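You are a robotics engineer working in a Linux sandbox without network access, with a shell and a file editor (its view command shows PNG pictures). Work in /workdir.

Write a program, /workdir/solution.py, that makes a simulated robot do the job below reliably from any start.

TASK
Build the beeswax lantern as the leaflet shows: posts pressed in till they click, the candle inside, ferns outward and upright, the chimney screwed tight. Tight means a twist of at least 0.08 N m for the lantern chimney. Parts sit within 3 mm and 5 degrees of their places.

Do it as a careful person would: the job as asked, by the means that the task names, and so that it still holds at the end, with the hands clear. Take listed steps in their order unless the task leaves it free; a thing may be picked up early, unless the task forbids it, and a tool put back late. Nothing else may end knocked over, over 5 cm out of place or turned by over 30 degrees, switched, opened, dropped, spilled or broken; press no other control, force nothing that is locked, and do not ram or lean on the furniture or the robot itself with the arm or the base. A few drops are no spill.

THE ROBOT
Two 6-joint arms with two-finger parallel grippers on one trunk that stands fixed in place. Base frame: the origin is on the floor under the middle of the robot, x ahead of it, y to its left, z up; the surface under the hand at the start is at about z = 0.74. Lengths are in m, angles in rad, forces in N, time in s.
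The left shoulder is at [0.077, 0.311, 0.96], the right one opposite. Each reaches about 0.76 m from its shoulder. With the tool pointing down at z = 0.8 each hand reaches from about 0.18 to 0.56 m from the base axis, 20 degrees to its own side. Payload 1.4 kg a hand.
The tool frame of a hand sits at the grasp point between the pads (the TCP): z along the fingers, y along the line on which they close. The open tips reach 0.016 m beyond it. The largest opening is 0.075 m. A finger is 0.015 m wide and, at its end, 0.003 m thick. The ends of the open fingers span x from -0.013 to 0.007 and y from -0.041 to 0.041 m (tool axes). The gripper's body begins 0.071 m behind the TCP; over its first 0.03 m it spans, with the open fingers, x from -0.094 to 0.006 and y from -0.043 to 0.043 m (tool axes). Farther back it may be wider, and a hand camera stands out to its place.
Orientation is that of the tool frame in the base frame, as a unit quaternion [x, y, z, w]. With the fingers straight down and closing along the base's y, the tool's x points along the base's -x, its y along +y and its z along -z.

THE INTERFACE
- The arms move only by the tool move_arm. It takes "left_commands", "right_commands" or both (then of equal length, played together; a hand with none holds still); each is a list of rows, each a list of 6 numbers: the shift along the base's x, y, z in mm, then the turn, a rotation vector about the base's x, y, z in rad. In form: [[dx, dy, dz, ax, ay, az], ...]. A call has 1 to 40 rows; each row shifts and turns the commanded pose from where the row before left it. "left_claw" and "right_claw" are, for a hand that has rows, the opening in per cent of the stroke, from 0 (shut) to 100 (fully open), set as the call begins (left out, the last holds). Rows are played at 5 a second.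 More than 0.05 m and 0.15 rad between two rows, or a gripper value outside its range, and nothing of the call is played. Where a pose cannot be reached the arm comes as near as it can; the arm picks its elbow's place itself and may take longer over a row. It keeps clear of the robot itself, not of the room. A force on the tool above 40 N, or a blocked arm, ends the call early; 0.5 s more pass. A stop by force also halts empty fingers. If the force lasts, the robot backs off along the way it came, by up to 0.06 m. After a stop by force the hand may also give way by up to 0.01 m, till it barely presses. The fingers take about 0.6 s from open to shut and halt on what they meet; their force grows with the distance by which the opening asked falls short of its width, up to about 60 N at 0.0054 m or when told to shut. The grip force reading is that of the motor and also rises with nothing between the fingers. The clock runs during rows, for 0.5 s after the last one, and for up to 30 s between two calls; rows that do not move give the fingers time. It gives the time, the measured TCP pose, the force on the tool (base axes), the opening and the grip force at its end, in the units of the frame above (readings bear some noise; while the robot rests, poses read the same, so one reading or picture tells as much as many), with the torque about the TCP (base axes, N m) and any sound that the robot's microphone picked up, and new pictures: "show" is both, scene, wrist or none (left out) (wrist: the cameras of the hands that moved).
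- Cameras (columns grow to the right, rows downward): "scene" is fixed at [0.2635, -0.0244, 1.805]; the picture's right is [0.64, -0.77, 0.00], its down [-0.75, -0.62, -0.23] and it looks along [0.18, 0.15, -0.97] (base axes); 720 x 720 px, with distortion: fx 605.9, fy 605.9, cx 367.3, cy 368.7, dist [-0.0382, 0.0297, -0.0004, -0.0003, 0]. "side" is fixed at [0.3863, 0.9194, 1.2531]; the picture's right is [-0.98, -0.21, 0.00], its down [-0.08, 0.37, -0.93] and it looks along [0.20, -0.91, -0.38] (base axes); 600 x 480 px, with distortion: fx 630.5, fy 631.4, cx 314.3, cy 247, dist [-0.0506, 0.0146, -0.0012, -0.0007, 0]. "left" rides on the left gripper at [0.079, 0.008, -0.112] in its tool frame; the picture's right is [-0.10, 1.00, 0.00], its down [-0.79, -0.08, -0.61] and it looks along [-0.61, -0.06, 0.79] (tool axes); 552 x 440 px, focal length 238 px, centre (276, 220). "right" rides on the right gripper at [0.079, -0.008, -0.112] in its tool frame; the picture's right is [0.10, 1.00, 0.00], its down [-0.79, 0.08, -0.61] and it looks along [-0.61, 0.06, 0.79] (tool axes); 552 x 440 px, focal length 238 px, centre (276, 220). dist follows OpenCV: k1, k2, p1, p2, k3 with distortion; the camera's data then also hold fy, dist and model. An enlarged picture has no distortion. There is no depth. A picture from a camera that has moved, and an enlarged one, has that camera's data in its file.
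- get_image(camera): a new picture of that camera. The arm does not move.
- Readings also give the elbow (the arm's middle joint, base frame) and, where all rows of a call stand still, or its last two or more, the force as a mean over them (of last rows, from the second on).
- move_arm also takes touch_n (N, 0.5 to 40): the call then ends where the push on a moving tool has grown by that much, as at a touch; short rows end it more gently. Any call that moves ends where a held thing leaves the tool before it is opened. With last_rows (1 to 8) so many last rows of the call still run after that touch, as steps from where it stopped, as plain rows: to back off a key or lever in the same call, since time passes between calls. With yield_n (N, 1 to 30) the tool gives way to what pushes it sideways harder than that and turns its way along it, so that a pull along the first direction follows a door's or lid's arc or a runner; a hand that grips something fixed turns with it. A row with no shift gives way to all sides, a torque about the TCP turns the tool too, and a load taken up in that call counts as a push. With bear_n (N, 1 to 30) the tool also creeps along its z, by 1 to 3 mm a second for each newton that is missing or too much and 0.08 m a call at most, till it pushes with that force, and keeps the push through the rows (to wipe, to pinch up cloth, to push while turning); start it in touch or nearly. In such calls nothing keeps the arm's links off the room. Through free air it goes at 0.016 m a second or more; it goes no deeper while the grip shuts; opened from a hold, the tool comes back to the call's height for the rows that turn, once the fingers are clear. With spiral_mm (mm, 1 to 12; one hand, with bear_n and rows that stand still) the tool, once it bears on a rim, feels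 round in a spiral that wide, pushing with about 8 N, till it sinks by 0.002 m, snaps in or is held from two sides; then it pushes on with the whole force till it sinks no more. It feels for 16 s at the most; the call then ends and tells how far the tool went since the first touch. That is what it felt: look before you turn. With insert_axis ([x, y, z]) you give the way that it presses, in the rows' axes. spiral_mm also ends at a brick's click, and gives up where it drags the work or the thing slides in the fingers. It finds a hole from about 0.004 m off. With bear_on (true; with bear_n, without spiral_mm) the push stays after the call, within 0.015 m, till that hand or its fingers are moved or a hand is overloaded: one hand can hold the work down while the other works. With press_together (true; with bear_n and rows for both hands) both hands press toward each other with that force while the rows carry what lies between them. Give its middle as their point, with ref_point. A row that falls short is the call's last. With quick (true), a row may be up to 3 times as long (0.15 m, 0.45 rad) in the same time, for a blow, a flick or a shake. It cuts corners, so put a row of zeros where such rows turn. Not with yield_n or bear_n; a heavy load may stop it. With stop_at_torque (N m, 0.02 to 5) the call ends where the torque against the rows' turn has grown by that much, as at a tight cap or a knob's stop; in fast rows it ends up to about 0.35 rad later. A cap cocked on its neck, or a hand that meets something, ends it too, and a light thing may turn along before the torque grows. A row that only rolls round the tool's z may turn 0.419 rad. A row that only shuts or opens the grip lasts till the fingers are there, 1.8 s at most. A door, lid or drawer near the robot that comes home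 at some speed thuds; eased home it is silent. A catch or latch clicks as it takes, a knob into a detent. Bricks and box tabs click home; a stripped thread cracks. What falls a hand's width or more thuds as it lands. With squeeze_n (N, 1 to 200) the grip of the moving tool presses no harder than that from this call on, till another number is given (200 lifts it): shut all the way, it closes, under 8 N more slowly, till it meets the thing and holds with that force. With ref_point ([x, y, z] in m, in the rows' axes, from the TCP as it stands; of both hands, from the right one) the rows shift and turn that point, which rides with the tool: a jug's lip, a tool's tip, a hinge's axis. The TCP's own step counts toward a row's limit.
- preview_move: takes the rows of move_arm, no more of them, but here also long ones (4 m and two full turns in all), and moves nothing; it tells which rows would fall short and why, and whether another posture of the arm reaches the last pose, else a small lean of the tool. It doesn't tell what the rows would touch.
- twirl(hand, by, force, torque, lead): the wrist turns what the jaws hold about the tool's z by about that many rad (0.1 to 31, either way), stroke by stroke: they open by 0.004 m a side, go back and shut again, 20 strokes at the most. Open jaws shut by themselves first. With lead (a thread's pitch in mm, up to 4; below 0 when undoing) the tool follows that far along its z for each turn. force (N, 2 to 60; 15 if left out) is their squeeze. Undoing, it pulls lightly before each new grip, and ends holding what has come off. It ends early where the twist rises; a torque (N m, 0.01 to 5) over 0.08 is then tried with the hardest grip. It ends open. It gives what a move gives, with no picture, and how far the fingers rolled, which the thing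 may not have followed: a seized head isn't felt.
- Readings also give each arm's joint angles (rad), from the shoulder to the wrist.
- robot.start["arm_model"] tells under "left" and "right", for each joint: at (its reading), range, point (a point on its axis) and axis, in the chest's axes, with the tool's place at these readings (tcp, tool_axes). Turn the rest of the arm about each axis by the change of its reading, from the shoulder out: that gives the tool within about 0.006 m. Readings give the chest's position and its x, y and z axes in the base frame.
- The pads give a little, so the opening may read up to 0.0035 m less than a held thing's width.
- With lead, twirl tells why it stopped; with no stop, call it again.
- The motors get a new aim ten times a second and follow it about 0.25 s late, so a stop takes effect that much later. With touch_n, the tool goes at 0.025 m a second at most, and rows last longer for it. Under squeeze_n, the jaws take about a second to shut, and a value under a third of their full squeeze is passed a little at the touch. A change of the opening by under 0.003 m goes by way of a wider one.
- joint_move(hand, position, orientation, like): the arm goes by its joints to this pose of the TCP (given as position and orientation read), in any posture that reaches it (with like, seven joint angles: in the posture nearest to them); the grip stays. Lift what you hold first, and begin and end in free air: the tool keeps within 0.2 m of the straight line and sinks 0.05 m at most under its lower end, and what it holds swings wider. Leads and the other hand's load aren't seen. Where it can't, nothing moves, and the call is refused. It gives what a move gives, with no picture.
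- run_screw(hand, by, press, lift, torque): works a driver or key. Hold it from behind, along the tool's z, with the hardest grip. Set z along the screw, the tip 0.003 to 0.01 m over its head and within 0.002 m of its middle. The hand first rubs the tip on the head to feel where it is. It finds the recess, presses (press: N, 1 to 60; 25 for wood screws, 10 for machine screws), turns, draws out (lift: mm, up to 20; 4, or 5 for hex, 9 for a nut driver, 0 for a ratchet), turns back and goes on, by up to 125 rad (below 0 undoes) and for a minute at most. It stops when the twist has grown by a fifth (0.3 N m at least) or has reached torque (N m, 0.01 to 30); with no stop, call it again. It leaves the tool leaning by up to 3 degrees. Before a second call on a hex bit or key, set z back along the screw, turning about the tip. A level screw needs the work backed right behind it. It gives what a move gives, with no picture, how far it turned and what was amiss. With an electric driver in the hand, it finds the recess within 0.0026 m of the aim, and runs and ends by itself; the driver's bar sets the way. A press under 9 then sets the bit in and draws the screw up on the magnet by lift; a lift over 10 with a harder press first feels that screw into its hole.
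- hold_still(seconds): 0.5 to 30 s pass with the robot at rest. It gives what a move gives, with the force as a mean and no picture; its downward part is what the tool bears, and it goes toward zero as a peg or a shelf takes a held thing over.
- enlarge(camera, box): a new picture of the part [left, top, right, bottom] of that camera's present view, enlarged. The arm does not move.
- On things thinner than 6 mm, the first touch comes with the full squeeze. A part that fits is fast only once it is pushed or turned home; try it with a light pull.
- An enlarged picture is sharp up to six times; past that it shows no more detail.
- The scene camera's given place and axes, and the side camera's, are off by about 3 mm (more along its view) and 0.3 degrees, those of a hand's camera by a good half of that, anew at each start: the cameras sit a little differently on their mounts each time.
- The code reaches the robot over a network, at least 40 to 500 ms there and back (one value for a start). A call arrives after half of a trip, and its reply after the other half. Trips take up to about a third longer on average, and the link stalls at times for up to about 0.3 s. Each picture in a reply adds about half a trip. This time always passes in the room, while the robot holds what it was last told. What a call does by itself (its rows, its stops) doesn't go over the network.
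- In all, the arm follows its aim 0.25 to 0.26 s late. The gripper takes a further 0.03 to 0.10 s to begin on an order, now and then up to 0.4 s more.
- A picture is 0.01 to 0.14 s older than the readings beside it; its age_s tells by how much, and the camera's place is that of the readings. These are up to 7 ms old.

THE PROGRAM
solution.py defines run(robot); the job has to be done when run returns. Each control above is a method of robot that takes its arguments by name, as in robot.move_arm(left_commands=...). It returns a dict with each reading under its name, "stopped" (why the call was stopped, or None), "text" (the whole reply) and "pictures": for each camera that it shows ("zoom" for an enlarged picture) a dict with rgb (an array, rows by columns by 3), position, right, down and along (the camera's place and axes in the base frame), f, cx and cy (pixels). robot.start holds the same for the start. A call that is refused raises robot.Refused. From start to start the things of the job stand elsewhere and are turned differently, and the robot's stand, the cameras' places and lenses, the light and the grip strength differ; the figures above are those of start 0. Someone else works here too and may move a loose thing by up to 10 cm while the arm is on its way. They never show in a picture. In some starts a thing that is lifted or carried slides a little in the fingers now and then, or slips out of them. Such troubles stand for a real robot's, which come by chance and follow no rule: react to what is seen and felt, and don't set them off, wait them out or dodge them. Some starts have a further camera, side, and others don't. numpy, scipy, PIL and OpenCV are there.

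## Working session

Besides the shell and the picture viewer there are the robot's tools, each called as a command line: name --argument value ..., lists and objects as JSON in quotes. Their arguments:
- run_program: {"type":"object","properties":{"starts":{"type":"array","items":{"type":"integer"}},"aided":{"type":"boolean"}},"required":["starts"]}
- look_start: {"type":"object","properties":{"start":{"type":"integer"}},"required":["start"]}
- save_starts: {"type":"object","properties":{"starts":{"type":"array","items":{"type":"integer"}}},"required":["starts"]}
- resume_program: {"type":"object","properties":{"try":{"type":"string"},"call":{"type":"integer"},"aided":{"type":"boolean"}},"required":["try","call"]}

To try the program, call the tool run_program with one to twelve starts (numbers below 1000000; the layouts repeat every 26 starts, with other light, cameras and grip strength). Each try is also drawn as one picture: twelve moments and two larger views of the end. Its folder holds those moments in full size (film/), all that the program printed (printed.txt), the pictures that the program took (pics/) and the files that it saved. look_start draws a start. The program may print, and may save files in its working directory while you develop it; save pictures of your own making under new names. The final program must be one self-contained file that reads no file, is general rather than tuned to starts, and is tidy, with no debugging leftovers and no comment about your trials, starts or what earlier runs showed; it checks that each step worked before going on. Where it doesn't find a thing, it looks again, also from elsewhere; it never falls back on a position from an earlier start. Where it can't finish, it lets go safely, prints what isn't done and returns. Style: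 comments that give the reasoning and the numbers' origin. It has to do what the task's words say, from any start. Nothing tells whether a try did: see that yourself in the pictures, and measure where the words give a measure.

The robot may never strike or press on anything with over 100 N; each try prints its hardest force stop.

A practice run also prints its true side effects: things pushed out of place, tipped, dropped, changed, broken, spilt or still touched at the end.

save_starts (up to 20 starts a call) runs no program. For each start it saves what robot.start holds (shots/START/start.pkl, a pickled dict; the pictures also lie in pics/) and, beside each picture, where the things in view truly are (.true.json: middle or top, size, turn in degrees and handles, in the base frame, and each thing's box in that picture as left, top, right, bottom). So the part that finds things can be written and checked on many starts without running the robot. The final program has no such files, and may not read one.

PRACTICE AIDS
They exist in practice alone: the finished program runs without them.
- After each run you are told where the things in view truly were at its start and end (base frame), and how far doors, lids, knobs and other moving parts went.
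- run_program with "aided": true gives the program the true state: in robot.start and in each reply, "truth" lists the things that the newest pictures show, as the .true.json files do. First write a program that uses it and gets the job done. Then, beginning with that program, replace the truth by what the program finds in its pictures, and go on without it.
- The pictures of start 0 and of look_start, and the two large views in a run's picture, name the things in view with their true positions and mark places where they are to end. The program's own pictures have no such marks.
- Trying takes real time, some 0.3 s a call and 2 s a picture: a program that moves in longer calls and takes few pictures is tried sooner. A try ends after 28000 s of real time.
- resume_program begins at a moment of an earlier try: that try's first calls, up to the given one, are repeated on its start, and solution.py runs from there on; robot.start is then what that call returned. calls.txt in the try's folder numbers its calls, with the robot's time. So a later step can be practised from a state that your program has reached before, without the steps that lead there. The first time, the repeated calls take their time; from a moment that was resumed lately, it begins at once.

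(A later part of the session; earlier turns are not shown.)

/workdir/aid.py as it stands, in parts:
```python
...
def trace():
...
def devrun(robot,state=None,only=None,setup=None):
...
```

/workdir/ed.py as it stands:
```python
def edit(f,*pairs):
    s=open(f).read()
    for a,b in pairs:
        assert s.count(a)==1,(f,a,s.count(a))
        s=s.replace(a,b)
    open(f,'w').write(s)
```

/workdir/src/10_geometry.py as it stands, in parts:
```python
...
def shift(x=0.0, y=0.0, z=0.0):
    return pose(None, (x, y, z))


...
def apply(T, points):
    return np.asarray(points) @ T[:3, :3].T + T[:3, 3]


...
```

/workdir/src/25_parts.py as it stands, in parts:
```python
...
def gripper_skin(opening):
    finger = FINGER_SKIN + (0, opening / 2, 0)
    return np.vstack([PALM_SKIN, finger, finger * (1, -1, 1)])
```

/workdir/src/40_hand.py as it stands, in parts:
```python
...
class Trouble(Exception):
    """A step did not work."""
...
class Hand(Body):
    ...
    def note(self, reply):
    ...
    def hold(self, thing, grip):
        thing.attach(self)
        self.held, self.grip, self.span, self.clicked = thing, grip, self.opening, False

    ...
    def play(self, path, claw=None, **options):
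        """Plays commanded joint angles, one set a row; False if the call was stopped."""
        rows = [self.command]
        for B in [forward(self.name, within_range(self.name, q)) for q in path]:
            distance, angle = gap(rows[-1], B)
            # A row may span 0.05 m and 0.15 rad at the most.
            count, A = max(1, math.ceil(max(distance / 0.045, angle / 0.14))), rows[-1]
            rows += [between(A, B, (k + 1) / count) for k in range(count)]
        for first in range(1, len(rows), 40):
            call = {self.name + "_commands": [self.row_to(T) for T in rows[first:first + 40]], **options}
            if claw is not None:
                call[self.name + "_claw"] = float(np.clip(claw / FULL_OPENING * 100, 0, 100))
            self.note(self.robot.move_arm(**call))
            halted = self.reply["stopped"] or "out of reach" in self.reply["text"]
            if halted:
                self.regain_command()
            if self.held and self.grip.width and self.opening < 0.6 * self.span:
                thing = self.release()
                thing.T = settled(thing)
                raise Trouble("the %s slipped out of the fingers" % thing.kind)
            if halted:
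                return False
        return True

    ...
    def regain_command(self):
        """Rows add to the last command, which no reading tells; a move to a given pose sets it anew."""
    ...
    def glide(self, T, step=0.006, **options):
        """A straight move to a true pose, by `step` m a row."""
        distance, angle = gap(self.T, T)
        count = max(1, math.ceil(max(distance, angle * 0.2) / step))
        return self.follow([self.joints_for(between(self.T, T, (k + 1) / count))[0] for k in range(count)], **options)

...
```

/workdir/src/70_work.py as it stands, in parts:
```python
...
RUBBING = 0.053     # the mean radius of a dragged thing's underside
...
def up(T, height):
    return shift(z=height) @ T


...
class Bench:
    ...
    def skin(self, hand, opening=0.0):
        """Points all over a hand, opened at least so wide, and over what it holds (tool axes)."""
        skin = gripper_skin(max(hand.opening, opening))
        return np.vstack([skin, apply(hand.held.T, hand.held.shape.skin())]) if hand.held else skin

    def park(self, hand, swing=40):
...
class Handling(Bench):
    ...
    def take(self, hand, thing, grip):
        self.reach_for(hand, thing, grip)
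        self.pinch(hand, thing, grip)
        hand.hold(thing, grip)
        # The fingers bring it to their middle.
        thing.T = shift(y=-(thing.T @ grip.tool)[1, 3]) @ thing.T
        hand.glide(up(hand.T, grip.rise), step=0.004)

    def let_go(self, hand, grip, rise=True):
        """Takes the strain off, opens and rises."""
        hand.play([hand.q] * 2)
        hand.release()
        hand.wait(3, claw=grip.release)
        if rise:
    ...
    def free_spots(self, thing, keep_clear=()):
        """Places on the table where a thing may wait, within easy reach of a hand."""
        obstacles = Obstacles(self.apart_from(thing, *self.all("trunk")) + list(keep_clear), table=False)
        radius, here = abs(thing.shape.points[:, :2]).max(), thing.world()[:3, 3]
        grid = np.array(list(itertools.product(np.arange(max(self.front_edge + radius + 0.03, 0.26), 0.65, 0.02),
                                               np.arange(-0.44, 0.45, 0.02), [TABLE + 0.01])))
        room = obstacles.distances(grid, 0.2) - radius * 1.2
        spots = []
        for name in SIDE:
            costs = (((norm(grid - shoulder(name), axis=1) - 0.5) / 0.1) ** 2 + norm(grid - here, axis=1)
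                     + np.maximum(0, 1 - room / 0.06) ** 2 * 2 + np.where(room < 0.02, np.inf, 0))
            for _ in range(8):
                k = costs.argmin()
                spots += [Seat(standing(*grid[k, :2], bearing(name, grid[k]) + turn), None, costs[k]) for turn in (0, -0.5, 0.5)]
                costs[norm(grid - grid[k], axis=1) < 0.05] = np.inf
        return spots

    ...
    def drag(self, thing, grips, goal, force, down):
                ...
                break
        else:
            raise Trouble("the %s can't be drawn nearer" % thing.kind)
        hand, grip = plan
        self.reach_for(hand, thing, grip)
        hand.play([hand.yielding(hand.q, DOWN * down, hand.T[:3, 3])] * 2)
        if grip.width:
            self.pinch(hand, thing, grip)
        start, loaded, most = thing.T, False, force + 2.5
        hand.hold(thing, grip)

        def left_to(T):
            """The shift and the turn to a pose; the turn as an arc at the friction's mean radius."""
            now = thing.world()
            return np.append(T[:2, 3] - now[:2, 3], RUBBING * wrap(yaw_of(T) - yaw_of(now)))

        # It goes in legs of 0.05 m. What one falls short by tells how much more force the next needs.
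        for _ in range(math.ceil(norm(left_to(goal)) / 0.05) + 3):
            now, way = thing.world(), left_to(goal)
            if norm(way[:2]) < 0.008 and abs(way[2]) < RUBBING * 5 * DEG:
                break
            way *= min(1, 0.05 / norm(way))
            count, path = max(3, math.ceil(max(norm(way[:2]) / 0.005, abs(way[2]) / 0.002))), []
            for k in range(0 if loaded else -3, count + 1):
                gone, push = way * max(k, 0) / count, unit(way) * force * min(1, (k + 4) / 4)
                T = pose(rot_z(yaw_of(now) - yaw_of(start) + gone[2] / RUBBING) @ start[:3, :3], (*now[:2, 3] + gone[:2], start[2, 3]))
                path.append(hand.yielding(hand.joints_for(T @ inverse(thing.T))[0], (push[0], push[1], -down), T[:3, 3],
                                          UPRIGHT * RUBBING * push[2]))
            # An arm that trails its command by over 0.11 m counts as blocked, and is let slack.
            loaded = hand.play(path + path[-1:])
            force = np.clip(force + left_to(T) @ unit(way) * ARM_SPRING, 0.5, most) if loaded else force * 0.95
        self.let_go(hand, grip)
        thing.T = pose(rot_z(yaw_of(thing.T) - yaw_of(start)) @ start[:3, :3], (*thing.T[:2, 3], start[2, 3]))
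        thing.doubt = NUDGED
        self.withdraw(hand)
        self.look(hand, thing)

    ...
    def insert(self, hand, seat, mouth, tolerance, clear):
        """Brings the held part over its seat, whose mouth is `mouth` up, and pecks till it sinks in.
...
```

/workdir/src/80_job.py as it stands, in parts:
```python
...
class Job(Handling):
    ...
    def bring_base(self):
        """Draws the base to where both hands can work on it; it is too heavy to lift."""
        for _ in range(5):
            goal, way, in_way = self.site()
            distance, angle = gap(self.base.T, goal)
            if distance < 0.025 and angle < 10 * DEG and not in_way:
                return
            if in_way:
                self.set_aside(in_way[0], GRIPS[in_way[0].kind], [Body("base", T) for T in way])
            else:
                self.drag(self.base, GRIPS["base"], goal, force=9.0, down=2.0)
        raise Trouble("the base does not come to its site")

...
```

```bash
cd /workdir; cat src/30_vision.py src/35_survey.py; cat aid.py build.sh
```

```text
# ---------------------------------------------------------------------------
# Measuring: shapes are fitted to the edges in pictures
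# ---------------------------------------------------------------------------
class Frame:
    """A pose in its parent's axes, or in the base frame if it has none."""

    def __init__(self, T, parent=None):
        self.T, self.parent = T.copy(), parent

    def world(self):
        return self.T if self.parent is None else self.parent.world() @ self.T

    def lineage(self):
        return [self] + (self.parent.lineage() if self.parent else [])

    def attach(self, parent):
        """From now on it rides with `parent`."""
        self.T = self.world() if parent is None else inverse(parent.world()) @ self.world()
        self.parent = parent


class Body(Frame):
    """A frame with a shape. `margin` widens it where it hides other things."""
    margin = 0.0005
    doubt = None        # the spread of its pose, till it has been seen from close by

    def __init__(self, kind, T, parent=None, shape=None):
        super().__init__(T, parent)
        self.kind, self.shape = kind, shape or SHAPES[kind]


BORDER = 121     # px round a picture's edge maps, so that a search may slide past them


class View:
    """A picture and the frame of the camera that took it."""

    def __init__(self, picture, frame):
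        self.frame = frame
        self.f, self.cx, self.cy = picture["f"], picture["cx"], picture["cy"]
        image = picture["rgb"]
        if "dist" in picture:
            K = np.array([[self.f, 0, self.cx], [0, picture["fy"], self.cy], [0, 0, 1]])
            ideal = np.array([[self.f, 0, self.cx], [0, self.f, self.cy], [0, 0, 1]])
            image = cv2.undistort(image, K, np.asarray(picture["dist"], float), None, ideal)
        self.image = cv2.GaussianBlur(image.astype(np.float32), (0, 0), 0.7)
        self.height, self.width = image.shape[:2]
        self.maps = {}

    def project(self, points):
        """Pixels and depths of points in the base frame."""
        local = apply(inverse(self.frame.world()), points)
        depth = np.maximum(local[..., 2], 1e-3)
        return local[..., :2] / depth[..., None] * self.f + (self.cx, self.cy), depth

    def on_level(self, pixels, z):
        """Where the rays through these pixels meet the height z."""
        C = self.frame.world()
        pixels = np.asarray(pixels, float)
        rays = np.concatenate([(pixels - (self.cx, self.cy)) / self.f, np.ones_like(pixels[..., :1])], -1)
        rays = rays @ C[:3, :3].T
        return C[:3, 3] + rays * ((z - C[2, 3]) / rays[..., 2:])

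    def inside(self, pixels, margin=3):
        return ((pixels >= margin) & (pixels < (self.width - margin, self.height - margin))).all(-1)

    def edge_maps(self, scale):
        """For eight directions, how clear a colour step across each one the reduced picture has."""
        if scale not in self.maps:
            image = cv2.resize(self.image, None, fx=scale, fy=scale, interpolation=cv2.INTER_AREA)
            gx = cv2.Sobel(image, cv2.CV_32F, 1, 0, scale=1 / 8)
            gy = cv2.Sobel(image, cv2.CV_32F, 0, 1, scale=1 / 8)
            xx, yy, xy = (gx * gx).sum(2), (gy * gy).sum(2), (gx * gy).sum(2)
            total = xx + yy + 1e-6
            contrast = np.sqrt(total) / (image.mean(2) + 25)
            shares = [(math.cos(a) ** 2 * xx + math.sin(a) ** 2 * yy + math.sin(2 * a) * xy) / total
                      for a in np.arange(8) * np.pi / 8]
            maps = np.float32([contrast / (contrast + 0.15) * share ** 4 for share in shares])
            self.maps = {scale: np.pad(maps, ((0, 0), (BORDER, BORDER), (BORDER, BORDER)), constant_values=maps.mean() * 2)}
        return self.maps[scale]

    def colours(self, pixels):
        """The colours at a two-dimensional array of places (pixel middles lie at .5)."""
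        pixels = (pixels - 0.5).astype(np.float32)
        return cv2.remap(self.image, pixels, None, cv2.INTER_LINEAR, borderMode=cv2.BORDER_REPLICATE)


def camera_pose(picture):
    axes = np.column_stack([picture["right"], picture["down"], picture["along"]])
    u, _, vt = np.linalg.svd(axes)
    return pose(u @ vt, picture["position"])


def zoom(robot, camera, pixels, size, least):
    """An enlarged picture that holds the pixels and is at least `least` px wide."""
    size = np.array(size, float)
    low, high = np.clip(pixels.min(0), 0, size), np.clip(pixels.max(0), 0, size)
    half = size / 2 * min(1.0, max(((high - low + 12) / size).max(), least / size[0]))
    middle = np.clip((low + high) / 2, half, size - half)
    box = np.concatenate([middle - half, middle + half]).round().astype(int).tolist()
    return robot.enlarge(camera=camera, box=box)["pictures"]["zoom"]


def unhidden(eye, points, bodies, owner=None):
    """Which points (base frame) no body hides from the eye."""
    seen = np.ones(len(points), bool)
    for body in bodies:
        back = inverse(body.world())
        local_eye, local = apply(back, eye), apply(back, points)
        # A body's own edges lie on its surface, so it is taken a little smaller.
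        grow = -0.0002 if body is owner else body.margin
        for solid in body.shape.solids:
            seen &= ~solid.hides(local_eye, local, grow)
    return seen


class Edges:
    """The edge points of one body that one view should show."""

    def __init__(self, view, body, screens):
        self.view, self.body = view, body
        T, eye = body.world(), view.frame.world()[:3, 3]
        points, tangents, weights = body.shape.edges_from(apply(inverse(T), eye))
        world = apply(T, points)
        pixels, depth = view.project(world)
        # An edge that runs nearly along the line of sight has no direction in the picture.
        across = norm(np.cross(tangents @ T[:3, :3].T, unit(world - eye)), axis=1)
        keep = view.inside(pixels) & (depth > 0.02) & (across > 0.25)
        keep[keep] = unhidden(eye, world[keep], screens, body)
        self.points, self.tangents, self.weights = points[keep], tangents[keep], weights[keep]
        self.found = self.pixels = self.normals = np.zeros((0, 2))
        self.strength = np.zeros(0)

    def place(self):
        T = self.body.world()
        self.world = apply(T, self.points)
        self.pixels, self.depth = self.view.project(self.world)
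        ahead = self.view.project(apply(T, self.points + self.tangents * 1e-4))[0]
        along = unit(ahead - self.pixels)
        self.normals = np.c_[-along[:, 1], along[:, 0]]

    def search(self, reach):
        """Finds for each point the clearest colour step within `reach` (m) across it."""
        self.place()
        window = np.clip(reach * self.view.f / self.depth, 1.2, 30)
        half = int(window.max() * 2) + 4
        offsets = np.arange(-half, half + 1) * 0.5
        along = np.c_[self.normals[:, 1], -self.normals[:, 0]]
        line = self.pixels[:, None] + self.normals[:, None] * offsets[None, :, None]
        profile = sum(self.view.colours(line + along[:, None] * s) for s in (-2, -1, 0, 1, 2)) / 5
        step = norm(profile[:, 2:] - profile[:, :-2], axis=2)
        # A step counts relative to the brightness round it, so that dark parts keep their edges.
        contrast = (step / (profile[:, 1:-1].mean(2) + 25))[:, 1:-1]
        offsets = offsets[2:-2]
        left, middle, right = step[:, :-2], step[:, 1:-1], step[:, 2:]
        peak = (middle >= left) & (middle > right) & (abs(offsets) <= window[:, None])
        clear = contrast / (contrast + 0.12)
        merit = np.where(peak, clear * np.exp(-0.5 * (offsets / window[:, None] * 1.3) ** 2), 0)
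        best, rows = merit.argmax(1), np.arange(len(merit))
        a, b, c = left[rows, best], middle[rows, best], right[rows, best]
        offset = offsets[best] + 0.25 * np.clip((a - c) / np.minimum(a - 2 * b + c, -1e-6), -1, 1)
        self.found = self.pixels + self.normals * offset[:, None]
        self.strength = np.where(merit[rows, best] > 0, np.clip(contrast[rows, best] / 0.1 - 0.25, 0, 1), 0)
        self.window = window

    def misses(self):
        return ((self.found - self.pixels) * self.normals).sum(1)

    def close(self):
        return abs(self.misses()) < np.maximum(0.8, 0.0004 * self.view.f / self.depth)

    def slopes(self, frames):
        """How each point moves across its edge as each free frame is nudged."""
        C = self.view.frame.world()
        flat = (self.pixels - (self.view.cx, self.view.cy)) / self.view.f
        push = np.c_[self.normals, -(self.normals * flat).sum(1)] * (self.view.f / self.depth)[:, None]
        push = push @ C[:3, :3].T
        J = np.zeros((len(push), 6 * len(frames)))
        for k, frame in enumerate(frames):
            sign = (frame in self.body.lineage()) - (frame in self.view.frame.lineage())
            if sign:
                T = frame.world()
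                own = push @ T[:3, :3]
                J[:, 6 * k:6 * k + 6] = sign * np.c_[own, np.cross(apply(inverse(T), self.world), own)]
        return J


def direction_bins(normals):
    return np.round(np.arctan2(normals[:, 1], normals[:, 0]) / (np.pi / 8)).astype(int) % 8


class Fit:
    """Moves frames till the bodies' edges lie on those in the views.

    `free` tells for each frame that may move how sure its present pose is:
    the standard deviations of three shifts and three turns in its own axes,
    or their covariance. `screens` are further bodies that may hide edges.
    """

    def __init__(self, views, bodies, screens, free):
        self.views, self.bodies = list(views), list(bodies)
        self.screens = self.bodies + [s for s in screens if s not in self.bodies]
        self.frames = list(free)
        self.spreads = [np.diag(np.square(s)) if np.ndim(s) == 1 else s for s in free.values()]
        self.expected = [f.T for f in self.frames]
        self.prior = block_diag(*[np.linalg.inv(s) for s in self.spreads])
        self.information = self.prior
        self.sets = []

    def visible(self, views, bodies):
        sets = [Edges(view, body, self.screens) for view in views for body in bodies]
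        return [edges for edges in sets if len(edges.points)]

    def refine(self, reaches=(0.004, 0.0025, 0.0015, 0.001, 0.0007)):
        """Gauss-Newton steps, with the edges sought within an ever shorter reach (m)."""
        for stage, reach in enumerate(reaches):
            if stage % 2 == 0:
                self.sets = self.visible(self.views, self.bodies)
            for edges in self.sets:
                edges.search(reach)
            for _ in range(3):
                H, g = self.prior, -self.prior @ np.concatenate([self.change(f) for f in self.frames])
                for edges in self.sets:
                    edges.place()
                    miss = edges.misses()
                    # Cauchy weights drop the points that caught a foreign edge.
                    weight = edges.weights * edges.strength / (1 + (miss / (0.35 * edges.window)) ** 2)
                    # Errors along one edge go together, so a point counts as if 1 px off.
                    weight = weight / np.maximum(1.0, 0.3 * edges.window) ** 2
                    J = edges.slopes(self.frames)
                    H = H + J.T @ (J * weight[:, None])
                    g = g + J.T @ (miss * weight)
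                self.information = H
                for frame, step in zip(self.frames, np.linalg.solve(H, g).reshape(-1, 6)):
                    frame.T = frame.T @ nudge(step)
        for edges in self.sets:
            edges.place()
        return self

    def change(self, frame):
        return step_of(inverse(self.expected[self.frames.index(frame)]) @ frame.T)

    def doubt(self, frame):
        k = 6 * self.frames.index(frame)
        return np.linalg.inv(self.information)[k:k + 6, k:k + 6]

    def undo(self):
        for frame, T in zip(self.frames, self.expected):
            frame.T = T

    def support(self, bodies=None, level=False):
        """The share of the expected edge points (or of those on level edges) that were found, and their number."""
        hits = total = 0.0
        for edges in self.sets:
            if edges.body in (bodies or self.bodies):
                weights = edges.weights * (1 - level * abs(edges.tangents[:, 2]))
                hits += (weights * edges.strength * edges.close()).sum()
                total += weights.sum()
        return hits / max(total, 1e-9), total

    def seek(self, frame, bodies, tries, grain):
        """Likely poses of a frame that is too far off for `refine`, best first.

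        Poses are drawn from the frame's spread. Each one's edges are slid across
        the first view, reduced to `grain` m a pixel, to where they match best.
        """
        view, start, spread = self.views[0], frame.T, self.spreads[self.frames.index(frame)]
        sets = self.visible([view], bodies)
        if not sets:
            return [start]
        for edges in sets:
            edges.place()
        scale = min(1.0, math.ceil(np.median(np.concatenate([e.depth for e in sets])) / view.f / grain * 20) / 20)
        root, prior = np.linalg.cholesky(spread), np.linalg.inv(spread)
        sway = np.concatenate([norm(e.slopes([frame]) @ root, axis=1) for e in sets])
        reach = int(np.clip(2.5 * np.percentile(sway, 80) * scale, 3, BORDER // 2))
        windows = np.lib.stride_tricks.sliding_window_view(view.edge_maps(scale), (2 * reach + 1,) * 2, axis=(1, 2))
        weights = np.concatenate([e.weights for e in sets]).astype(np.float32)
        home = np.vstack([e.pixels for e in sets]).mean(0)
        chance = np.random.default_rng(0)
        chosen = chance.permutation(len(weights))[:400]
        found = []
        for attempt in range(tries):
            drawn = root @ chance.normal(size=6) * (attempt > 0)
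            frame.T = start @ nudge(drawn)
            for edges in sets:
                edges.place()
            pixels, normals = np.vstack([e.pixels for e in sets]), np.vstack([e.normals for e in sets])
            recentre = home - pixels.mean(0)
            corner = np.floor((pixels[chosen] + recentre) * scale).astype(int) + BORDER - reach
            corner = np.clip(corner, 0, np.array(windows.shape[2:0:-1]) - 1)
            score = np.tensordot(weights[chosen], windows[direction_bins(normals[chosen]), corner[:, 1], corner[:, 0]], 1)
            row, column = np.unravel_index(score.argmax(), score.shape)
            slide = recentre + (np.array([column, row]) - reach) / scale
            # The pose that the spread makes likeliest among those that slide the edges so.
            J = np.vstack([e.slopes([frame]) for e in sets]) * scale * 0.3
            change = np.linalg.solve(J.T @ J + prior, J.T @ (normals @ slide) * scale * 0.3 - prior @ drawn)
            found.append((score.max(), (pixels.mean(0) + slide) * scale, frame.T @ nudge(change)))
        frame.T = start
        found.sort(key=lambda item: -item[0])
        best = []
        for item in found:
            if len(best) < 3 and item[0] >= 0.8 * found[0][0] and all(norm(item[1] - b[1]) > 2.5 for b in best):
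< truncated lines 304-305 >
...n [item[2] for item in best]

    def locate(self, frame, tries=30, grain=0.001):
        """Seeks a frame, refines from its present pose and from each likely one, and keeps the best outcome."""
        before = [f.T for f in self.frames]
        moving = [b for b in self.bodies if (frame in b.lineage()) != (frame in self.views[0].frame.lineage())]
        outcomes = []
        for guess in [frame.T] * (tries > 1) + self.seek(frame, moving, tries, grain):
            for f, T in zip(self.frames, before):
                f.T = T
            frame.T = guess
            share, count = self.refine().support(moving)
            outcomes.append((share * count, self.sets, self.information, [f.T for f in self.frames]))
        _, self.sets, self.information, poses = max(outcomes, key=lambda outcome: outcome[0])
        for f, T in zip(self.frames, poses):
            f.T = T
        for edges in self.sets:
            edges.place()
        return self


# ---------------------------------------------------------------------------
# Finding things on the table
# ---------------------------------------------------------------------------
# A colour's tint is its log red/green, log blue/green and log green, less those
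# of the table top; that takes out the light's strength and the camera's cast.
WOOD, SLATE, WALNUT = (0, 0, 0), (-0.41, 0.43, -0.53), (-0.08, 0.19, -0.67)
PINE, WAX, BRASS = (-0.19, 0.10, 0.07), (-0.13, -0.28, 0.14), (-0.08, -0.47, 0)
PINK, PAPER = (0.06, 0.45, 0.02), (-0.31, 0.35, 0.55)
TINT_SPREAD = (0.07, 0.09, 0.45)

# What gives a thing away: its tints, and the height and radius of their patch.
CUES = {"base": ([SLATE], BASE_HEIGHT, 0.07), "roof": ([WALNUT], 0.012, 0.065),
        "candle": ([PINK], CANDLE_HEIGHT, 0.018), "chimney": ([BRASS], 0.035, 0.024),
        "pane holder": ([WAX, PINE], 0.05, 0.075), "post holder": ([PINE, WALNUT], 0.025, 0.075),
        "roof rest": ([PINE], 0.012, 0.05)}
PITCH = {"post holder": (0.048, 0, 0), "pane holder": (0, 0.04, 0)}     # from slot to slot
SYMMETRY = {"base": 4, "post": 4, "pane": 1, "roof": 4, "candle": 36, "chimney": 36,
            "pane holder": 2, "post holder": 2, "roof rest": 2}


def surveyed(thing):
    """The spread of a pose found from afar. The roof may lie tilted on its rest."""
    return (0.004, 0.004, 0.005, 0.06, 0.06, 0.04) if thing.kind == "roof" else (0.004, 0.004, 0.0002, 0.002, 0.002, 0.04)


def settled(thing):
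    """A thing's pose once it has come to rest upright below where it is; the roof may lie on its 12 mm rest."""
    T = thing.world()
    return standing(*T[:2, 3], yaw_of(T), TABLE + 0.006 * (thing.kind == "roof"))


def tints(colours):
    red, green, blue = np.moveaxis(np.log(colours + 8), -1, 0)
    return np.stack([red - green, blue - green, green], -1)


class Chart:
    """A view redrawn from straight above, on a grid over the table."""
    GRID = 0.004
    PLACES = np.stack(np.meshgrid(np.arange(0.16, 1.04, GRID), np.arange(-0.66, 0.66, GRID), indexing="ij"), -1)

    def __init__(self, view):
        self.view = view
        level, shown = self.level(0)
        # The table top fills most of the space ahead of the robot.
        ahead = shown & (abs(self.PLACES - (0.5, 0)) < (0.2, 0.5)).all(-1)
        self.table = np.median(level[ahead], 0) if ahead.any() else np.zeros(3)

    def level(self, height):
        pixels, depth = self.view.project(np.dstack([self.PLACES, np.full(self.PLACES.shape[:2], TABLE + height)]))
        return tints(self.view.colours(np.clip(pixels, -9, 9999))), self.view.inside(pixels) & (depth > 0.02)

    def likeness(self, tint, height):
        level, shown = self.level(height)
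        return np.float32(np.exp(-0.5 * (((level - self.table - tint) / TINT_SPREAD) ** 2).sum(-1)) * shown)

    def offsets(self, reach):
        steps = np.arange(-round(reach / self.GRID), round(reach / self.GRID) + 1) * self.GRID
        return np.stack(np.meshgrid(steps, steps, indexing="ij"), -1)

    @staticmethod
    def mean_over(values, region):
        return cv2.filter2D(values, -1, np.float32(region / region.sum()), borderType=cv2.BORDER_CONSTANT)

    def spots(self, colours, height, radius, taken):
        """The likeliest places of a round patch, leaving out what the bodies in `taken` cover."""
        likeness = np.max([self.likeness(tint, height) for tint in colours], 0)
        cells = np.nonzero(likeness > 0.05)
        pixels = self.view.project(np.c_[self.PLACES[cells], np.full(len(cells[0]), TABLE + height)])[0]
        likeness[cells] *= unhidden(self.view.frame.world()[:3, 3], self.view.on_level(pixels, TABLE), taken)
        distance = norm(self.offsets(radius * 1.6), axis=-1)
        score = self.mean_over(likeness, distance < radius) - self.mean_over(likeness, abs(distance / radius - 1.4) < 0.2)
        found = []
        while len(found) < 4 and score.max() > max([0.04] + [0.4 * s for s, _ in found]):
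            found.append((score.max(), self.PLACES[np.unravel_index(score.argmax(), score.shape)]))
            score[norm(self.PLACES - found[-1][1], axis=-1) < radius] = 0
        return [place for _, place in found]

    def leaflet(self):
        """The pose of the leaflet's lower edge: paper behind it, table top before it and at its ends."""
        paper, wood = self.likeness(PAPER, 0), self.likeness(WOOD, 0)
        best = (0.7, None)
        for yaw in np.arange(-45, 46, 2.5) * DEG:
            back, along = np.moveaxis(self.offsets(0.25) @ rot_z(yaw)[:2, :2], -1, 0)
            sheet, ends = abs(along) < 0.21, abs(abs(along) - 0.225) < 0.015
            score = (self.mean_over(paper - wood, sheet & (abs(back - 0.025) < 0.025))
                     + self.mean_over(wood - paper, sheet & (abs(back + 0.012) < 0.012))
                     + self.mean_over(wood - paper, ends & (abs(back - 0.015) < 0.015)) / 2)
            if score.max() > best[0]:
                best = (score.max(), standing(*self.PLACES[np.unravel_index(score.argmax(), score.shape)], yaw))
        return best[1]

    def front_edge(self):
        """The least x from which the table top is seen to go on."""
        middle = abs(self.PLACES[0, :, 1]) < 0.4
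        wooden = (self.likeness(WOOD, 0)[:, middle] > 0.4).mean(1) > 0.35
        return self.PLACES[np.convolve(wooden, np.ones(4), "valid").argmax(), 0, 0]

    def match(self, thing, family, others, T, spread, tries):
        """How well the view shows a thing near a pose, and at which."""
        thing.T = T
        share, count = Fit([self.view], family, others, {thing: spread}).locate(thing, tries, 0.002).support()
        return share * min(1, count / 40), thing.T

    def find(self, thing, family, others):
        """Puts a thing, with what rides on it, where the view shows it best; returns how well it does."""
        before, options = thing.T, [(0.0, thing.T)]
        period = 2 * np.pi / (SYMMETRY[thing.kind] if len(family) in (1, 5) else 1)
        for member in family:
            if member.kind in CUES:
                colours, height, radius = CUES[member.kind]
                spread = (radius / 5, radius / 5, 0.0002, 0.002, 0.002, 0.06)
                for place in self.spots(colours, height + member.world()[2, 3] - TABLE, radius, others):
                    # Of turns that look alike, the one nearest to the last known is taken.
                    for turn in wrap(np.arange(0, period - 0.01, 10 * DEG), period):
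                        T = standing(*place, yaw_of(before) + turn, before[2, 3])
                        options.append(self.match(thing, family, others, T, spread, 1))
                    if max(score for score, _ in options) > 0.7:
                        break
        score, thing.T = max(options, key=lambda option: option[0])
        if score:
            # A holder matches nearly as well one slot farther on.
            slots = {tuple(np.multiply(PITCH.get(thing.kind, (0, 0, 0)), k)) for k in (-1, 0, 1)}
            poses = [thing.T @ shift(*slot) for slot in slots]
            options = [self.match(thing, family, others, T, surveyed(thing), 12) for T in poses]
            score, thing.T = max(options, key=lambda option: option[0])
        return score
"""Development only: world from the truth, logging, drawing of fits, checkpoints."""
import sys; sys.path.insert(0,'/workdir')
from lib import *
import lib,re,functools,traceback,s2
CWD=os.getcwd()
def start_number():
    return int(re.search(r'start(\d+)',CWD).group(1))
def truth_now():
    os.chdir('/workdir'); T=s2.truth(start_number()%26); os.chdir(CWD); return T
def world_from_truth(bench,T):
    d=dict(truth_poses(T)); th=bench.things
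    for n in ('base','post holder','pane holder','roof','candle','chimney'):
        if n in d: th.append(Body(n,d[n]))
    for k in range(4):
        th.append(Body('post',shift((k-1.5)*0.048,0,0.008),bench.all('post holder')[0]))
        th.append(Body('pane',shift(0,(k-1.5)*0.04,0.006),bench.all('pane holder')[0]))
def extra(r): return [l for l in r['text'].split('\n') if not any(l.startswith(k) for k in('left_','right_','chest','t:','stops so far','left joints','right joints'))]
def rep(h,tag=''):
    print('  '*DEPTH[0]+'#%d'%h.robot.n,h.name[0],tag,(h.T[:3,3]*1000).round(1),'lag',((h.q-h.aim())*1000).round().astype(int),'F',h.force,'w',h.opening,h.reply[h.name+'_grip_force'],extra(h.reply) or '',flush=True)
COUNT=[0]; DEPTH=[0]; OPT=dict(draw=True,dump=True,mute=0)
def _hand_state(s): return {k:v for k,v in s.__dict__.items() if k not in('robot','reply')}
Hand.__getstate__=_hand_state
def _view_state(s): return dict(s.__dict__,maps={},image=s.image.round().clip(0,255).astype(np.uint8))
def _view_set(s,d): s.__dict__.update(d,image=d['image'].astype(np.float32))
View.__getstate__=_view_state; View.__setstate__=_view_set
def draw(fit,tag='',scale=1.6):
    COUNT[0]+=1
    if OPT['draw']: sheet([overlay(v,fit,scale) for v in fit.views],'fit%03d.jpg'%COUNT[0],2)
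    if OPT['dump']: pickle.dump(fit,open('fit%03d.pkl'%COUNT[0],'wb'))
    kinds={}
    for b in fit.bodies: kinds.setdefault(b.kind,[]).append(b)
    print('  '*DEPTH[0]+'fit',COUNT[0],tag,' '.join('%s %.2f/%d'%(k,*fit.support(v)) for k,v in kinds.items()),'|',' '.join('%s %s'%(getattr(f,'kind','f'),(fit.change(f)*1000).round(1).tolist()) for f in fit.frames if abs(fit.change(f)).max()>0.0003),flush=True)
def off(a,b): return (step_of(inverse(b)@a)*1000).round(1)
INFIT=[0]
def _wrapfit(name):
    f=getattr(Fit,name)
    @functools.wraps(f)
    def g(s,*a,**k):
        INFIT[0]+=1
        try: r=f(s,*a,**k)
        finally: INFIT[0]-=1
        if not INFIT[0] and TRACE[0] and not OPT['mute']: draw(s,name)
        return r
    setattr(Fit,name,g)
TRACE=[False]
def _short(a):
    if isinstance(a,Hand): return a.name
    if isinstance(a,Body): return a.kind
    if isinstance(a,Grip): return 'grip(tilt %.0f)'%(np.degrees(np.arctan2(a.tool[2,0]*-1,-a.tool[2,2])))
    if isinstance(a,(float,int,str,bool)): return str(round(a,4) if isinstance(a,float) else a)
    if isinstance(a,np.ndarray) and a.shape==(4,4): return str((a[:3,3]*1000).round().astype(int))
    if isinstance(a,tuple): return '('+','.join(map(_short,a))+')'
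    return '.'
def _wrapstep(cls,name):
    f=getattr(cls,name)
    @functools.wraps(f)
    def g(s,*a,**k):
        print('  '*DEPTH[0]+'> %s(%s) #%d'%(name,','.join(map(_short,a)),s.robot.n),flush=True); DEPTH[0]+=1
        try:
            r=f(s,*a,**k)
            if r is not None: print('  '*DEPTH[0]+'=',_short(r))
            if name in('press','sight') and a[0].held: print('  '*DEPTH[0]+'off',off(a[0].held.world(),a[1].world()))
            return r
        except Trouble as e:
            print('  '*DEPTH[0]+'!! TROUBLE',e,flush=True); raise
        finally: DEPTH[0]-=1
    setattr(cls,name,g)
def trace():
    TRACE[0]=True; sys.stdout=open('out.txt','w')
    _wrapfit('refine'); _wrapfit('locate')
    quiet={'other','all','family','screens','obstacles','strain','above','seats','park','apart_from','limbs','skin','nearest_hand','overviews','unmounted','vacant','steps','free_spots','choose','lower','pairing','site','hold_for','best_goal'}|set(getattr(lib,'QUIET',()))
    for cls in Job.__mro__[:-1]:
        for name,f in list(cls.__dict__.items()):
            if callable(f) and not name.startswith('_') and name not in quiet: _wrapstep(cls,name)
    find=Chart.find; match=Chart.match
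    def fi(s,t,*a):
        OPT['mute']+=1; r=find(s,t,*a); OPT['mute']-=1; print('  '*DEPTH[0]+'FIND',t.kind,round(r,2),_short(t.T),round(yaw_of(t.T)/DEG),flush=True); return r
    def ma(s,t,*a):
        OPT['mute']+=1; r=match(s,t,*a); OPT['mute']-=1
        if not OPT['mute'] and r[0]: print('  '*DEPTH[0]+'MATCH',t.kind,round(r[0],2),_short(t.T),round(yaw_of(t.T)/DEG),flush=True)
        return r
    Chart.find=fi; Chart.match=ma
    play=Hand.play; steer=Hand.steer; ins=[0]
    def p(s,*a,**k):
        r=play(s,*a,**k)
        if not ins[0] or extra(s.reply): rep(s,'claw %.3f'%k['claw'] if k.get('claw') is not None else '')
        return r
    def st(s,frame,goal,*a,**k):
        n=s.robot.n; ins[0]+=1
        try: r=steer(s,frame,goal,*a,**k)
        finally: ins[0]-=1
        if s.robot.n>n: print('  '*DEPTH[0]+'steer',r,s.robot.n-n,off(frame.world(),goal))
        return r
    Hand.play=p; Hand.steer=st
def checkpoint(job,name):
    h=job.hands[0]; h.wait(1)
    pickle.dump({k:v for k,v in job.__dict__.items() if k!='robot'},open('state_%s.pkl'%name,'wb')); print('CHECKPOINT',name,job.robot.n,time.strftime('%H:%M:%S'),flush=True)
def restore(robot,path):
    job=Job.__new__(Job); job.__dict__.update(pickle.load(open('/workdir/runs/'+path,'rb'))); job.robot=robot; job.__dict__.setdefault('lookout',None)
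    for h in job.hands:
        h.robot=robot; h.note(robot.start); h.__dict__.setdefault('misplaced',[]); h.regain_command()
    if not job.all('trunk'): job.things.append(Body('trunk',np.eye(4)))
    for t in job.things:
        if t.kind in SHAPES: t.shape=SHAPES[t.kind]
    return job
def devrun(robot,state=None,only=None,setup=None):
    r=Log(robot)
    j=restore(r,state) if state else Job(r)
    if setup: setup(j)
    try:
        for k,step in enumerate(j.steps()):
            if only and k not in only: continue
            if k<getattr(j,'at',0): continue
            j.at=k
            if k: checkpoint(j,str(k))
            j.attempt(step)
        print('ALL DONE'); print('ALL DONE',r.n,file=sys.__stdout__)
    except Trouble as t: print('GAVE UP',t); print('GAVE UP',step.__name__,t,file=sys.__stdout__)
    except Exception: traceback.print_exc(file=sys.stdout); sys.stdout.flush(); raise
    j.clear_hands()
    sys.stdout.flush()
#!/bin/bash
# build.sh [target]: joins src/*.py into one file
cat src/*.py | python3 -c "
import sys,re
s=sys.stdin.read()
s=re.sub(r'\n{4,}','\n\n\n',s).rstrip()+'\n'
open('${1:-solution.py}','w').write(s)"
python3 -m py_compile ${1:-solution.py} && wc ${1:-solution.py}
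```

```bash
cd /workdir; cat ed.py; cp -r src old/src_033; python3 - <<'E'
from ed import edit
edit('src/70_work.py',
('''        thing.T = shift(y=-(thing.T @ grip.tool)[1, 3]) @ thing.T
        hand.glide(up(hand.T, grip.rise), step=0.004)
''','''        thing.T = shift(y=-(thing.T @ grip.tool)[1, 3]) @ thing.T
        lifted = up(hand.T, grip.rise)
        hand.glide(lifted, step=0.004)
        # The soft arm falls short under the load, and makes that up by aiming higher.
        short = lifted[2, 3] - hand.T[2, 3]
        if short > 0.004:
            hand.glide(up(lifted, short), step=0.004)
'''),
('''        """Points all over a hand, opened at least so wide, and over what it holds (tool axes)."""
        skin = gripper_skin(max(hand.opening, opening))
        return np.vstack([skin, apply(hand.held.T, hand.held.shape.skin())]) if hand.held else skin
''','''        """Points all over a hand, opened at least so wide, and over what it holds, which may sag (tool axes)."""
        held = [apply(hand.held.T @ shift(z=-sag), hand.held.shape.skin()) for sag in (0, 0.006) if hand.held]
        return np.vstack([gripper_skin(max(hand.opening, opening))] + held)
'''),
('''        start, loaded, most = thing.T, False, force + 2.5
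''','''        start, level, loaded, most = thing.T, hand.T[2, 3], False, force + 2.5
'''),
('''            if norm(way[:2]) < 0.008 and abs(way[2]) < RUBBING * 5 * DEG:
                break
''','''            # Fingers that work their way up and off the thing need a new hold.
            if norm(way[:2]) < 0.008 and abs(way[2]) < RUBBING * 5 * DEG or hand.T[2, 3] > level + 0.003:
                break
'''))
edit('src/80_job.py',('''        for _ in range(5):
            goal, way, in_way''','''        for _ in range(8):
            goal, way, in_way'''))
edit('src/40_hand.py',('''            self.note(self.robot.move_arm(**call))
''','''            try:
                self.note(self.robot.move_arm(**call))
            except self.robot.Refused as refusal:
                self.regain_command()
                raise Trouble("a move was refused: %s" % refusal)
'''))
E
cat dev.py | head -60; ./seg.sh 2>/dev/null; cat seg.sh peek.sh; ls runs | tail -12; df -h . | tail -1
```

```text
def edit(f,*pairs):
    s=open(f).read()
    for a,b in pairs:
        assert s.count(a)==1,(f,a,s.count(a))
        s=s.replace(a,b)
    open(f,'w').write(s)
"""Development helpers (never part of the final program)."""
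import pickle, json, glob, os, time
import numpy as np, cv2
from scipy.spatial.transform import Rotation as Ro
np.set_printoptions(precision=4,suppress=True,linewidth=170)
class Log:
    """Wraps the robot and keeps every call with its reply."""
    def __init__(s,robot):
        s.r=robot; s.start=robot.start; s.Refused=robot.Refused; s.n=0; s.f=open('log.pkl','wb'); s.tag=''
        s.dump('start',{},robot.start)
    def dump(s,name,kw,r):
        q={k:v for k,v in r.items() if k!='pictures'}
        q['pictures']={c:{k:v for k,v in p.items() if k!='rgb'} for c,p in r.get('pictures',{}).items()}
        pickle.dump((s.n,name,kw,q,s.tag),s.f); s.f.flush()
    def __getattr__(s,name):
        def call(**kw):
            r=getattr(s.r,name)(**kw); s.n+=1; s.dump(name,kw,r); return r
        return call
def load(run):
    out=[]
    with open(f'{run}/log.pkl','rb') as f:
        while True:
            try: out.append(pickle.load(f))
            except EOFError: break
    return out
def pic(path):
    path=path.replace('.png','')
    p=json.load(open(path+'.json'))
    for k in('position','right','down','along','dist'):
        if k in p: p[k]=np.array(p[k])
    p['rgb']=cv2.imread(path+'.png')[:,:,::-1].copy()
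    return p
def sheet(ims,path,cols=3,w=None):
    ims=[cv2.imread(i) if isinstance(i,str) else i for i in ims]
    if w: ims=[cv2.resize(i,(w,int(round(i.shape[0]*w/i.shape[1]))),interpolation=cv2.INTER_AREA) for i in ims]
    H=max(i.shape[0] for i in ims);W=max(i.shape[1] for i in ims)
    rows=(len(ims)+cols-1)//cols
    o=np.zeros((H*rows,W*cols,3),np.uint8)
    for k,i in enumerate(ims): o[k//cols*H:k//cols*H+i.shape[0],k%cols*W:k%cols*W+i.shape[1]]=i
    cv2.imwrite(path,o)
#!/bin/bash
# seg.sh RUN PATTERN BEFORE [nth] [width] [after]: the lines before the nth match
n=$(grep -nE "$2" runs/$1/out.txt | sed -n "${4:-1}p" | cut -d: -f1)
sed -n "$((n>$3?n-$3:1)),$((n+${6:-0}))p" runs/$1/out.txt | sed 's/^ *//; s/  */ /g; s/\[ /[/g; s/lag \[[^]]*\] //' | cut -c1-${5:-150}
#!/bin/bash
# peek.sh RUN PATTERN : lines of a run's trace
grep -E "$2" runs/$1/out.txt | sed 's/^ *//; s/  */ /g; s/\[ /[/g' | cut -c1-${3:-150}
030_start160
030_start162
030_start163
030_start176
032_start160
032_start162
032_start176
032_start25
033_start160
033_start162
033_start176
033_start21
/dev/vda        252G  7.5G   74G  10% /
```

```bash
cd /workdir; cat t25.py; grep -n "drag(" -A40 runs/033_start160/out.txt | grep -E "#[0-9]+ [lr]" | head -30 | cut -c1-150
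```

```text
"""offline feasibility"""
from aid import *
import sys
class Fake:
    class Refused(Exception): pass
    def joint_move(s,**k): raise s.Refused()
    def __init__(s,i): s.start=pickle.load(open('/workdir/shots/%d/start.pkl'%i,'rb')); s.n=0
def job(i):
    j=Job(Fake(i)); d={}
    for k in (i%26+26,i%26):
        for x in s2.truth(k): d[NAMES.get(x['name'],x['name'])]=x
    for t in j.things:
        if t.kind in CUES and t.kind in d:
            x=d[t.kind]; t.T=standing(*x['centre'][:2],x['yaw']*DEG,x['centre'][2]-x['size'][2]/2)
    p=j.robot.start['pictures']['scene']; c=Chart(View(p,Frame(camera_pose(p)))); j.front_edge=c.front_edge(); j.things.append(Body('leaflet',c.leaflet()))
    return j
def tilt(g): return np.degrees(np.arccos(-g.tool[2,2]))
def say(r): return 'inf' if r[0]==np.inf else '%.1f%s%d'%(r[0],r[1].name[0],round(tilt(r[2])))
EYE=os.environ.get('EYE')
if __name__=='__main__':
  for i in map(int,sys.argv[1:]):
    t0=time.time(); j=job(i); out='%2d '%i
    goal,way,inway=j.site(); out+='site %.2f %.2f %s|'%(*goal[:2,3],[t.kind for t in inway] or '')
    for t in inway:
        r=j.choose(t,GRIPS[t.kind],j.free_spots(t,[Body('base',T) for T in way]),0.03); out+=' aside '+say(r)
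        if len(r)>1: t.T=r[4].T
    out+=' drag '+'/'.join(say(j.hold_for(j.base,GRIPS['base'],between(j.base.T,goal,p))) for p in (1,.6,.3))
    j.base.T=goal
    def mount(part,seats,mouth,tol,forces,clear=0.028):
        global out
        r=j.choose(part,GRIPS[part.kind],seats,mouth+clear); out+=' '+say(r)
        if r[0]>AWKWARD and part.kind in CUES:
            a=j.choose(part,GRIPS[part.kind],j.free_spots(part),0.03); out+='>'+say(a)
            if len(a)>1:
                part.T=a[4].T; r=j.choose(part,GRIPS[part.kind],seats,mouth+clear); out+='>'+say(r)
        seat=r[4] if len(r)>1 else seats[0]
        if len(r)>1 and EYE:
            h=r[1]; par,T0=part.parent,part.T; part.parent,part.T,h.held=h,inverse(r[2].tool),part; h.opening=r[2].width; h.shape=gripper_shape(h.opening)
            try: j.insert(h,seat,mouth,tol,clear)
            except StopIteration:
                e=j.lookout
                if e is None: out+='(NO EYE)'
                else: d=e.camera.world()[:3,3]-up(seat.world(),mouth)[:3,3]; out+='(%.0f %.1f)'%(norm(d)*100,abs(unit(d)@seat.world()[:3,1]))
            h.held=None
        part.T,part.parent=seat.T,j.base; j.mounted.append(part)
    def travel(h,T,claw=None): h.note_joints(h.joints_for(T)[0])
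    def sight(*a): raise StopIteration
    def drag(t,grips,goal,*a,**k):
        global out
        out+=' DRAG %.0fmm %.0fdeg '%(gap(t.T,goal)[0]*1000,gap(t.T,goal)[1]/DEG)+say(j.hold_for(t,grips,goal)); t.T=goal
    j.bring_base=lambda:None; j.travel=travel; j.sight=sight; j.drag=drag
    j.mount=mount; last=None
    for st in j.steps()[2:-1]:
        if st!=last: out+=' |'+st.__name__[6:8]
        last=st
        try: st()
        except Trouble as e: out+=' !!'+str(e)
    print(out,'%.0fs'%(time.time()-t0),flush=True)
42-          #15 r claw 0.061 [537.3  -8.1 824.5] lag [ -1 -22  22  -4  -5   6] F [-3.9 -2.  -0.1] w 0.0608 0.0 
45-        #18 r  [544.9  -3.8 785.2] lag [ -4 -13   8   9  -9  -2] F [-4.2 -3.   0.5] w 0.0608 0.1 
49-        #23 r  [543.5  -4.2 768.4] lag [  3 -14   1  11   4  -3] F [-4.  -1.8  1.4] w 0.0608 0.0 
51-      #25 r  [545.   -3.1 768.3] lag [  1 -10 -15   2   5  -3] F [-5.1 -4.5  0.8] w 0.0608 0.2 
53-        #26 r claw 0.000 [546.4  -2.4 769.3] lag [  0 -14  -9 -10  10   8] F [4.9 2.6 2.2] w 0.0506 49.1 
54-      #27 r  [487.  -11.7 770.1] lag [ -28  -34  -62 -162   55  -36] F [10.1  2.8  5.1] w 0.0499 44.9 
55-      #28 r  [439.4 -17.7 772.5] lag [ -33  -31  -50 -168   63  -36] F [11.2  2.5  3.9] w 0.0499 44.5 
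56-      #29 r  [392.5 -22.4 773.1] lag [ -34  -35  -47 -175   71  -43] F [10.   1.6  5. ] w 0.0499 44.3 
61-    #32 r  [311.8 -45.9 809.2] lag [ 1 14  8 -6 -6 -4] F [-0.2 -0.8 -1.6] w 0.0 36.8 
64-      #33 r  [ 251.3 -460.7 1020. ] lag [ 2 10  6 -3  3 -7] F [ 0.  -0.1 -2.1] w 0.0 37.3 
77-          #35 r claw 0.061 [380.1 -23.3 834. ] lag [-2 -9 -1  9 -4  5] F [-1.8 -2.5  0.1] w 0.0606 0.0 
80-        #38 r  [379.1 -25.1 793.9] lag [  4 -12  -6   5   5   5] F [-0.4  0.6  1.5] w 0.0606 0.1 
85-        #41 r  [379.2 -25.  778.7] lag [ -2 -15  -4   5   1   0] F [ 0.3 -0.8  1.6] w 0.0606 0.0 
86-      #42 r  [379.7 -23.7 778.2] lag [ -2 -10  -4  -1   3   0] F [-0.2  1.2  1. ] w 0.0606 0.1 
88-        #43 r claw 0.000 [379.7 -23.8 777.4] lag [-2 -8 -4 -4  8 17] F [0.2 0.5 0.7] w 0.0481 49.3 
89-      #44 r  [331.2 -29.8 777.6] lag [ -36  -24  -50 -181  116  -46] F [10.3  4.3  1.4] w 0.048 49.6 
90-      #45 r  [280.4 -37.8 777.4] lag [ -37  -20  -50 -160  127  -45] F [10.5  0.9  4. ] w 0.0478 48.6 
91-      #47 r  [271.  -38.3 777.8] lag [-4  0 -1 -7 11  0] F [-1.1 -1.9 -1.5] w 0.0478 48.5 ["right hand out of reach, approached as far as the arm c
92-      #49 r  [269.  -38.1 778.5] lag [-3 -1 -2 -7  9 -2] F [-0.8 -1.8 -2.7] w 0.0478 48.7 ["right hand out of reach, approached as far as the arm c
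93-      #51 r  [266.9 -38.8 778.8] lag [-4 -2 -2 -7  9 -2] F [-0.2 -1.8 -1.3] w 0.0481 48.8 ["right hand out of reach, approached as far as the arm c
94-      #53 r  [266.7 -38.7 778.5] lag [ -5  -5   4 -14   7  -2] F [ 0.5 -0.6 -2.4] w 0.0481 49.3 ["right hand out of reach, approached as far as the
96-        #54 r  [267.5 -38.7 778.5] lag [-2  0  0 -2  0  0] F [-0.2 -1.2 -0.2] w 0.0481 48.7 
97-        #55 r claw 0.056 [267.7 -38.8 778.5] lag [-2  0  0 -2  1  0] F [-0.9  0.7 -0.2] w 0.0549 0.0 
98-        #56 r  [267.6 -40.5 797.1] lag [ 0 17  3  2  1  3] F [-0.2 -0.6 -1. ] w 0.0549 0.1 
100-        #57 r  [267.7 -41.1 816.6] lag [ 2  8 11 -9  1  2] F [-0.6  0.2 -1.1] w 0.0549 0.1 
108-    #60 r  [ 250.  -461.3 1021. ] lag [ 0  5  8 -3 -2 -9] F [ 0.8 -1.2  0. ] w 0.0549 0.1 
```

```bash
cd /workdir; python3 - <<'E'
from ed import edit
edit('src/70_work.py',
('''            loaded = hand.play(path + path[-1:])
''','''            loaded = hand.play(path + path[-1:])
            if "out of reach" in hand.reply["text"]:
                break
'''))
E
(OMP_NUM_THREADS=1 python3 t25.py 0 11 13 > v/a.txt 2>&1 &  OMP_NUM_THREADS=1 python3 t25.py 19 20 22 > v/b.txt 2>&1; wait); cat v/a.txt v/b.txt
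```

```text
 0 site 0.30 -0.05 | drag 0.2r10/0.1r10/0.1r10 |po 0.3l22 0.0l13 0.0l13 0.0l13 |ca inf>5.2r56>0.0r18 |pa 0.2r10 0.4r20 0.4r20 0.3r10 |_r |ro 0.1l15 |ch 0.6r30 20s
11 site 0.32 -0.06 | drag 0.2l0/0.2l0/0.2l0 |po 0.4l22 0.0l13 0.0l13 0.0l13 |ca inf>4.7r42>0.0r18 |pa 0.2r10 0.5r10 0.8r32 DRAG 80mm 0deg 0.2r0 0.7r10 |_r DRAG 80mm 0deg 0.2r0 |ro 0.5l35 |ch 0.3l10 37s
13 site 0.32 -0.06 | drag 0.2l0/0.2l0/0.1l0 |po 0.4l22 0.0l13 0.0l13 0.0l13 |ca inf>7.1l65>0.0l18 |pa 0.3r10 0.3r10 DRAG 100mm 0deg 0.3r0 0.4r20 0.5r20 |_r DRAG 100mm 0deg 0.3r0 |ro 0.4l35 |ch 0.2l10 53s
19 site 0.30 -0.05 | drag 0.2r10/0.1r10/0.1r10 |po 0.3l22 0.0l13 0.0l13 0.0l13 |ca inf>4.7r42>0.0r18 |pa 0.2r10 0.7r10 0.6r20 DRAG 89mm 0deg 0.2r0 0.7r10 |_r DRAG 89mm 0deg 0.2r0 |ro 0.0l15 |ch 4.6l47>4.7l47>0.2l10 50s
20 site 0.37 -0.08 ['candle']| aside 0.3r18 drag 0.5l18/0.5l18/0.5l18 |po 1.0l42 0.3l22 0.2l13 0.0l13 |ca 0.0r18 |pa 0.3r10 0.5r20 0.4r20 0.7r20 |_r |ro 0.4l35 |ch 7.1l59>8.2l59>0.4l20 24s
22 site 0.32 -0.06 | drag 0.2r0/0.2l10/0.2l10 |po 0.4l22 0.0l13 0.0l13 0.0l13 |ca 0.0r18 |pa 0.3r20 0.2r10 DRAG 20mm 38deg 0.2r0 0.4r20 0.3r10 |_r DRAG 20mm 38deg 0.2r0 |ro 0.4l35 |ch 0.8l40 60s
```

```bash
cd /workdir; rm -rf runs/032_* ; cat > solution.py <<'E'
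import sys; sys.path.insert(0,'/workdir')
from aid import *
OPT['draw']=False
trace()
def run(robot): devrun(robot)
E
cp solution.py traced.py
```

```text
(no output)
```

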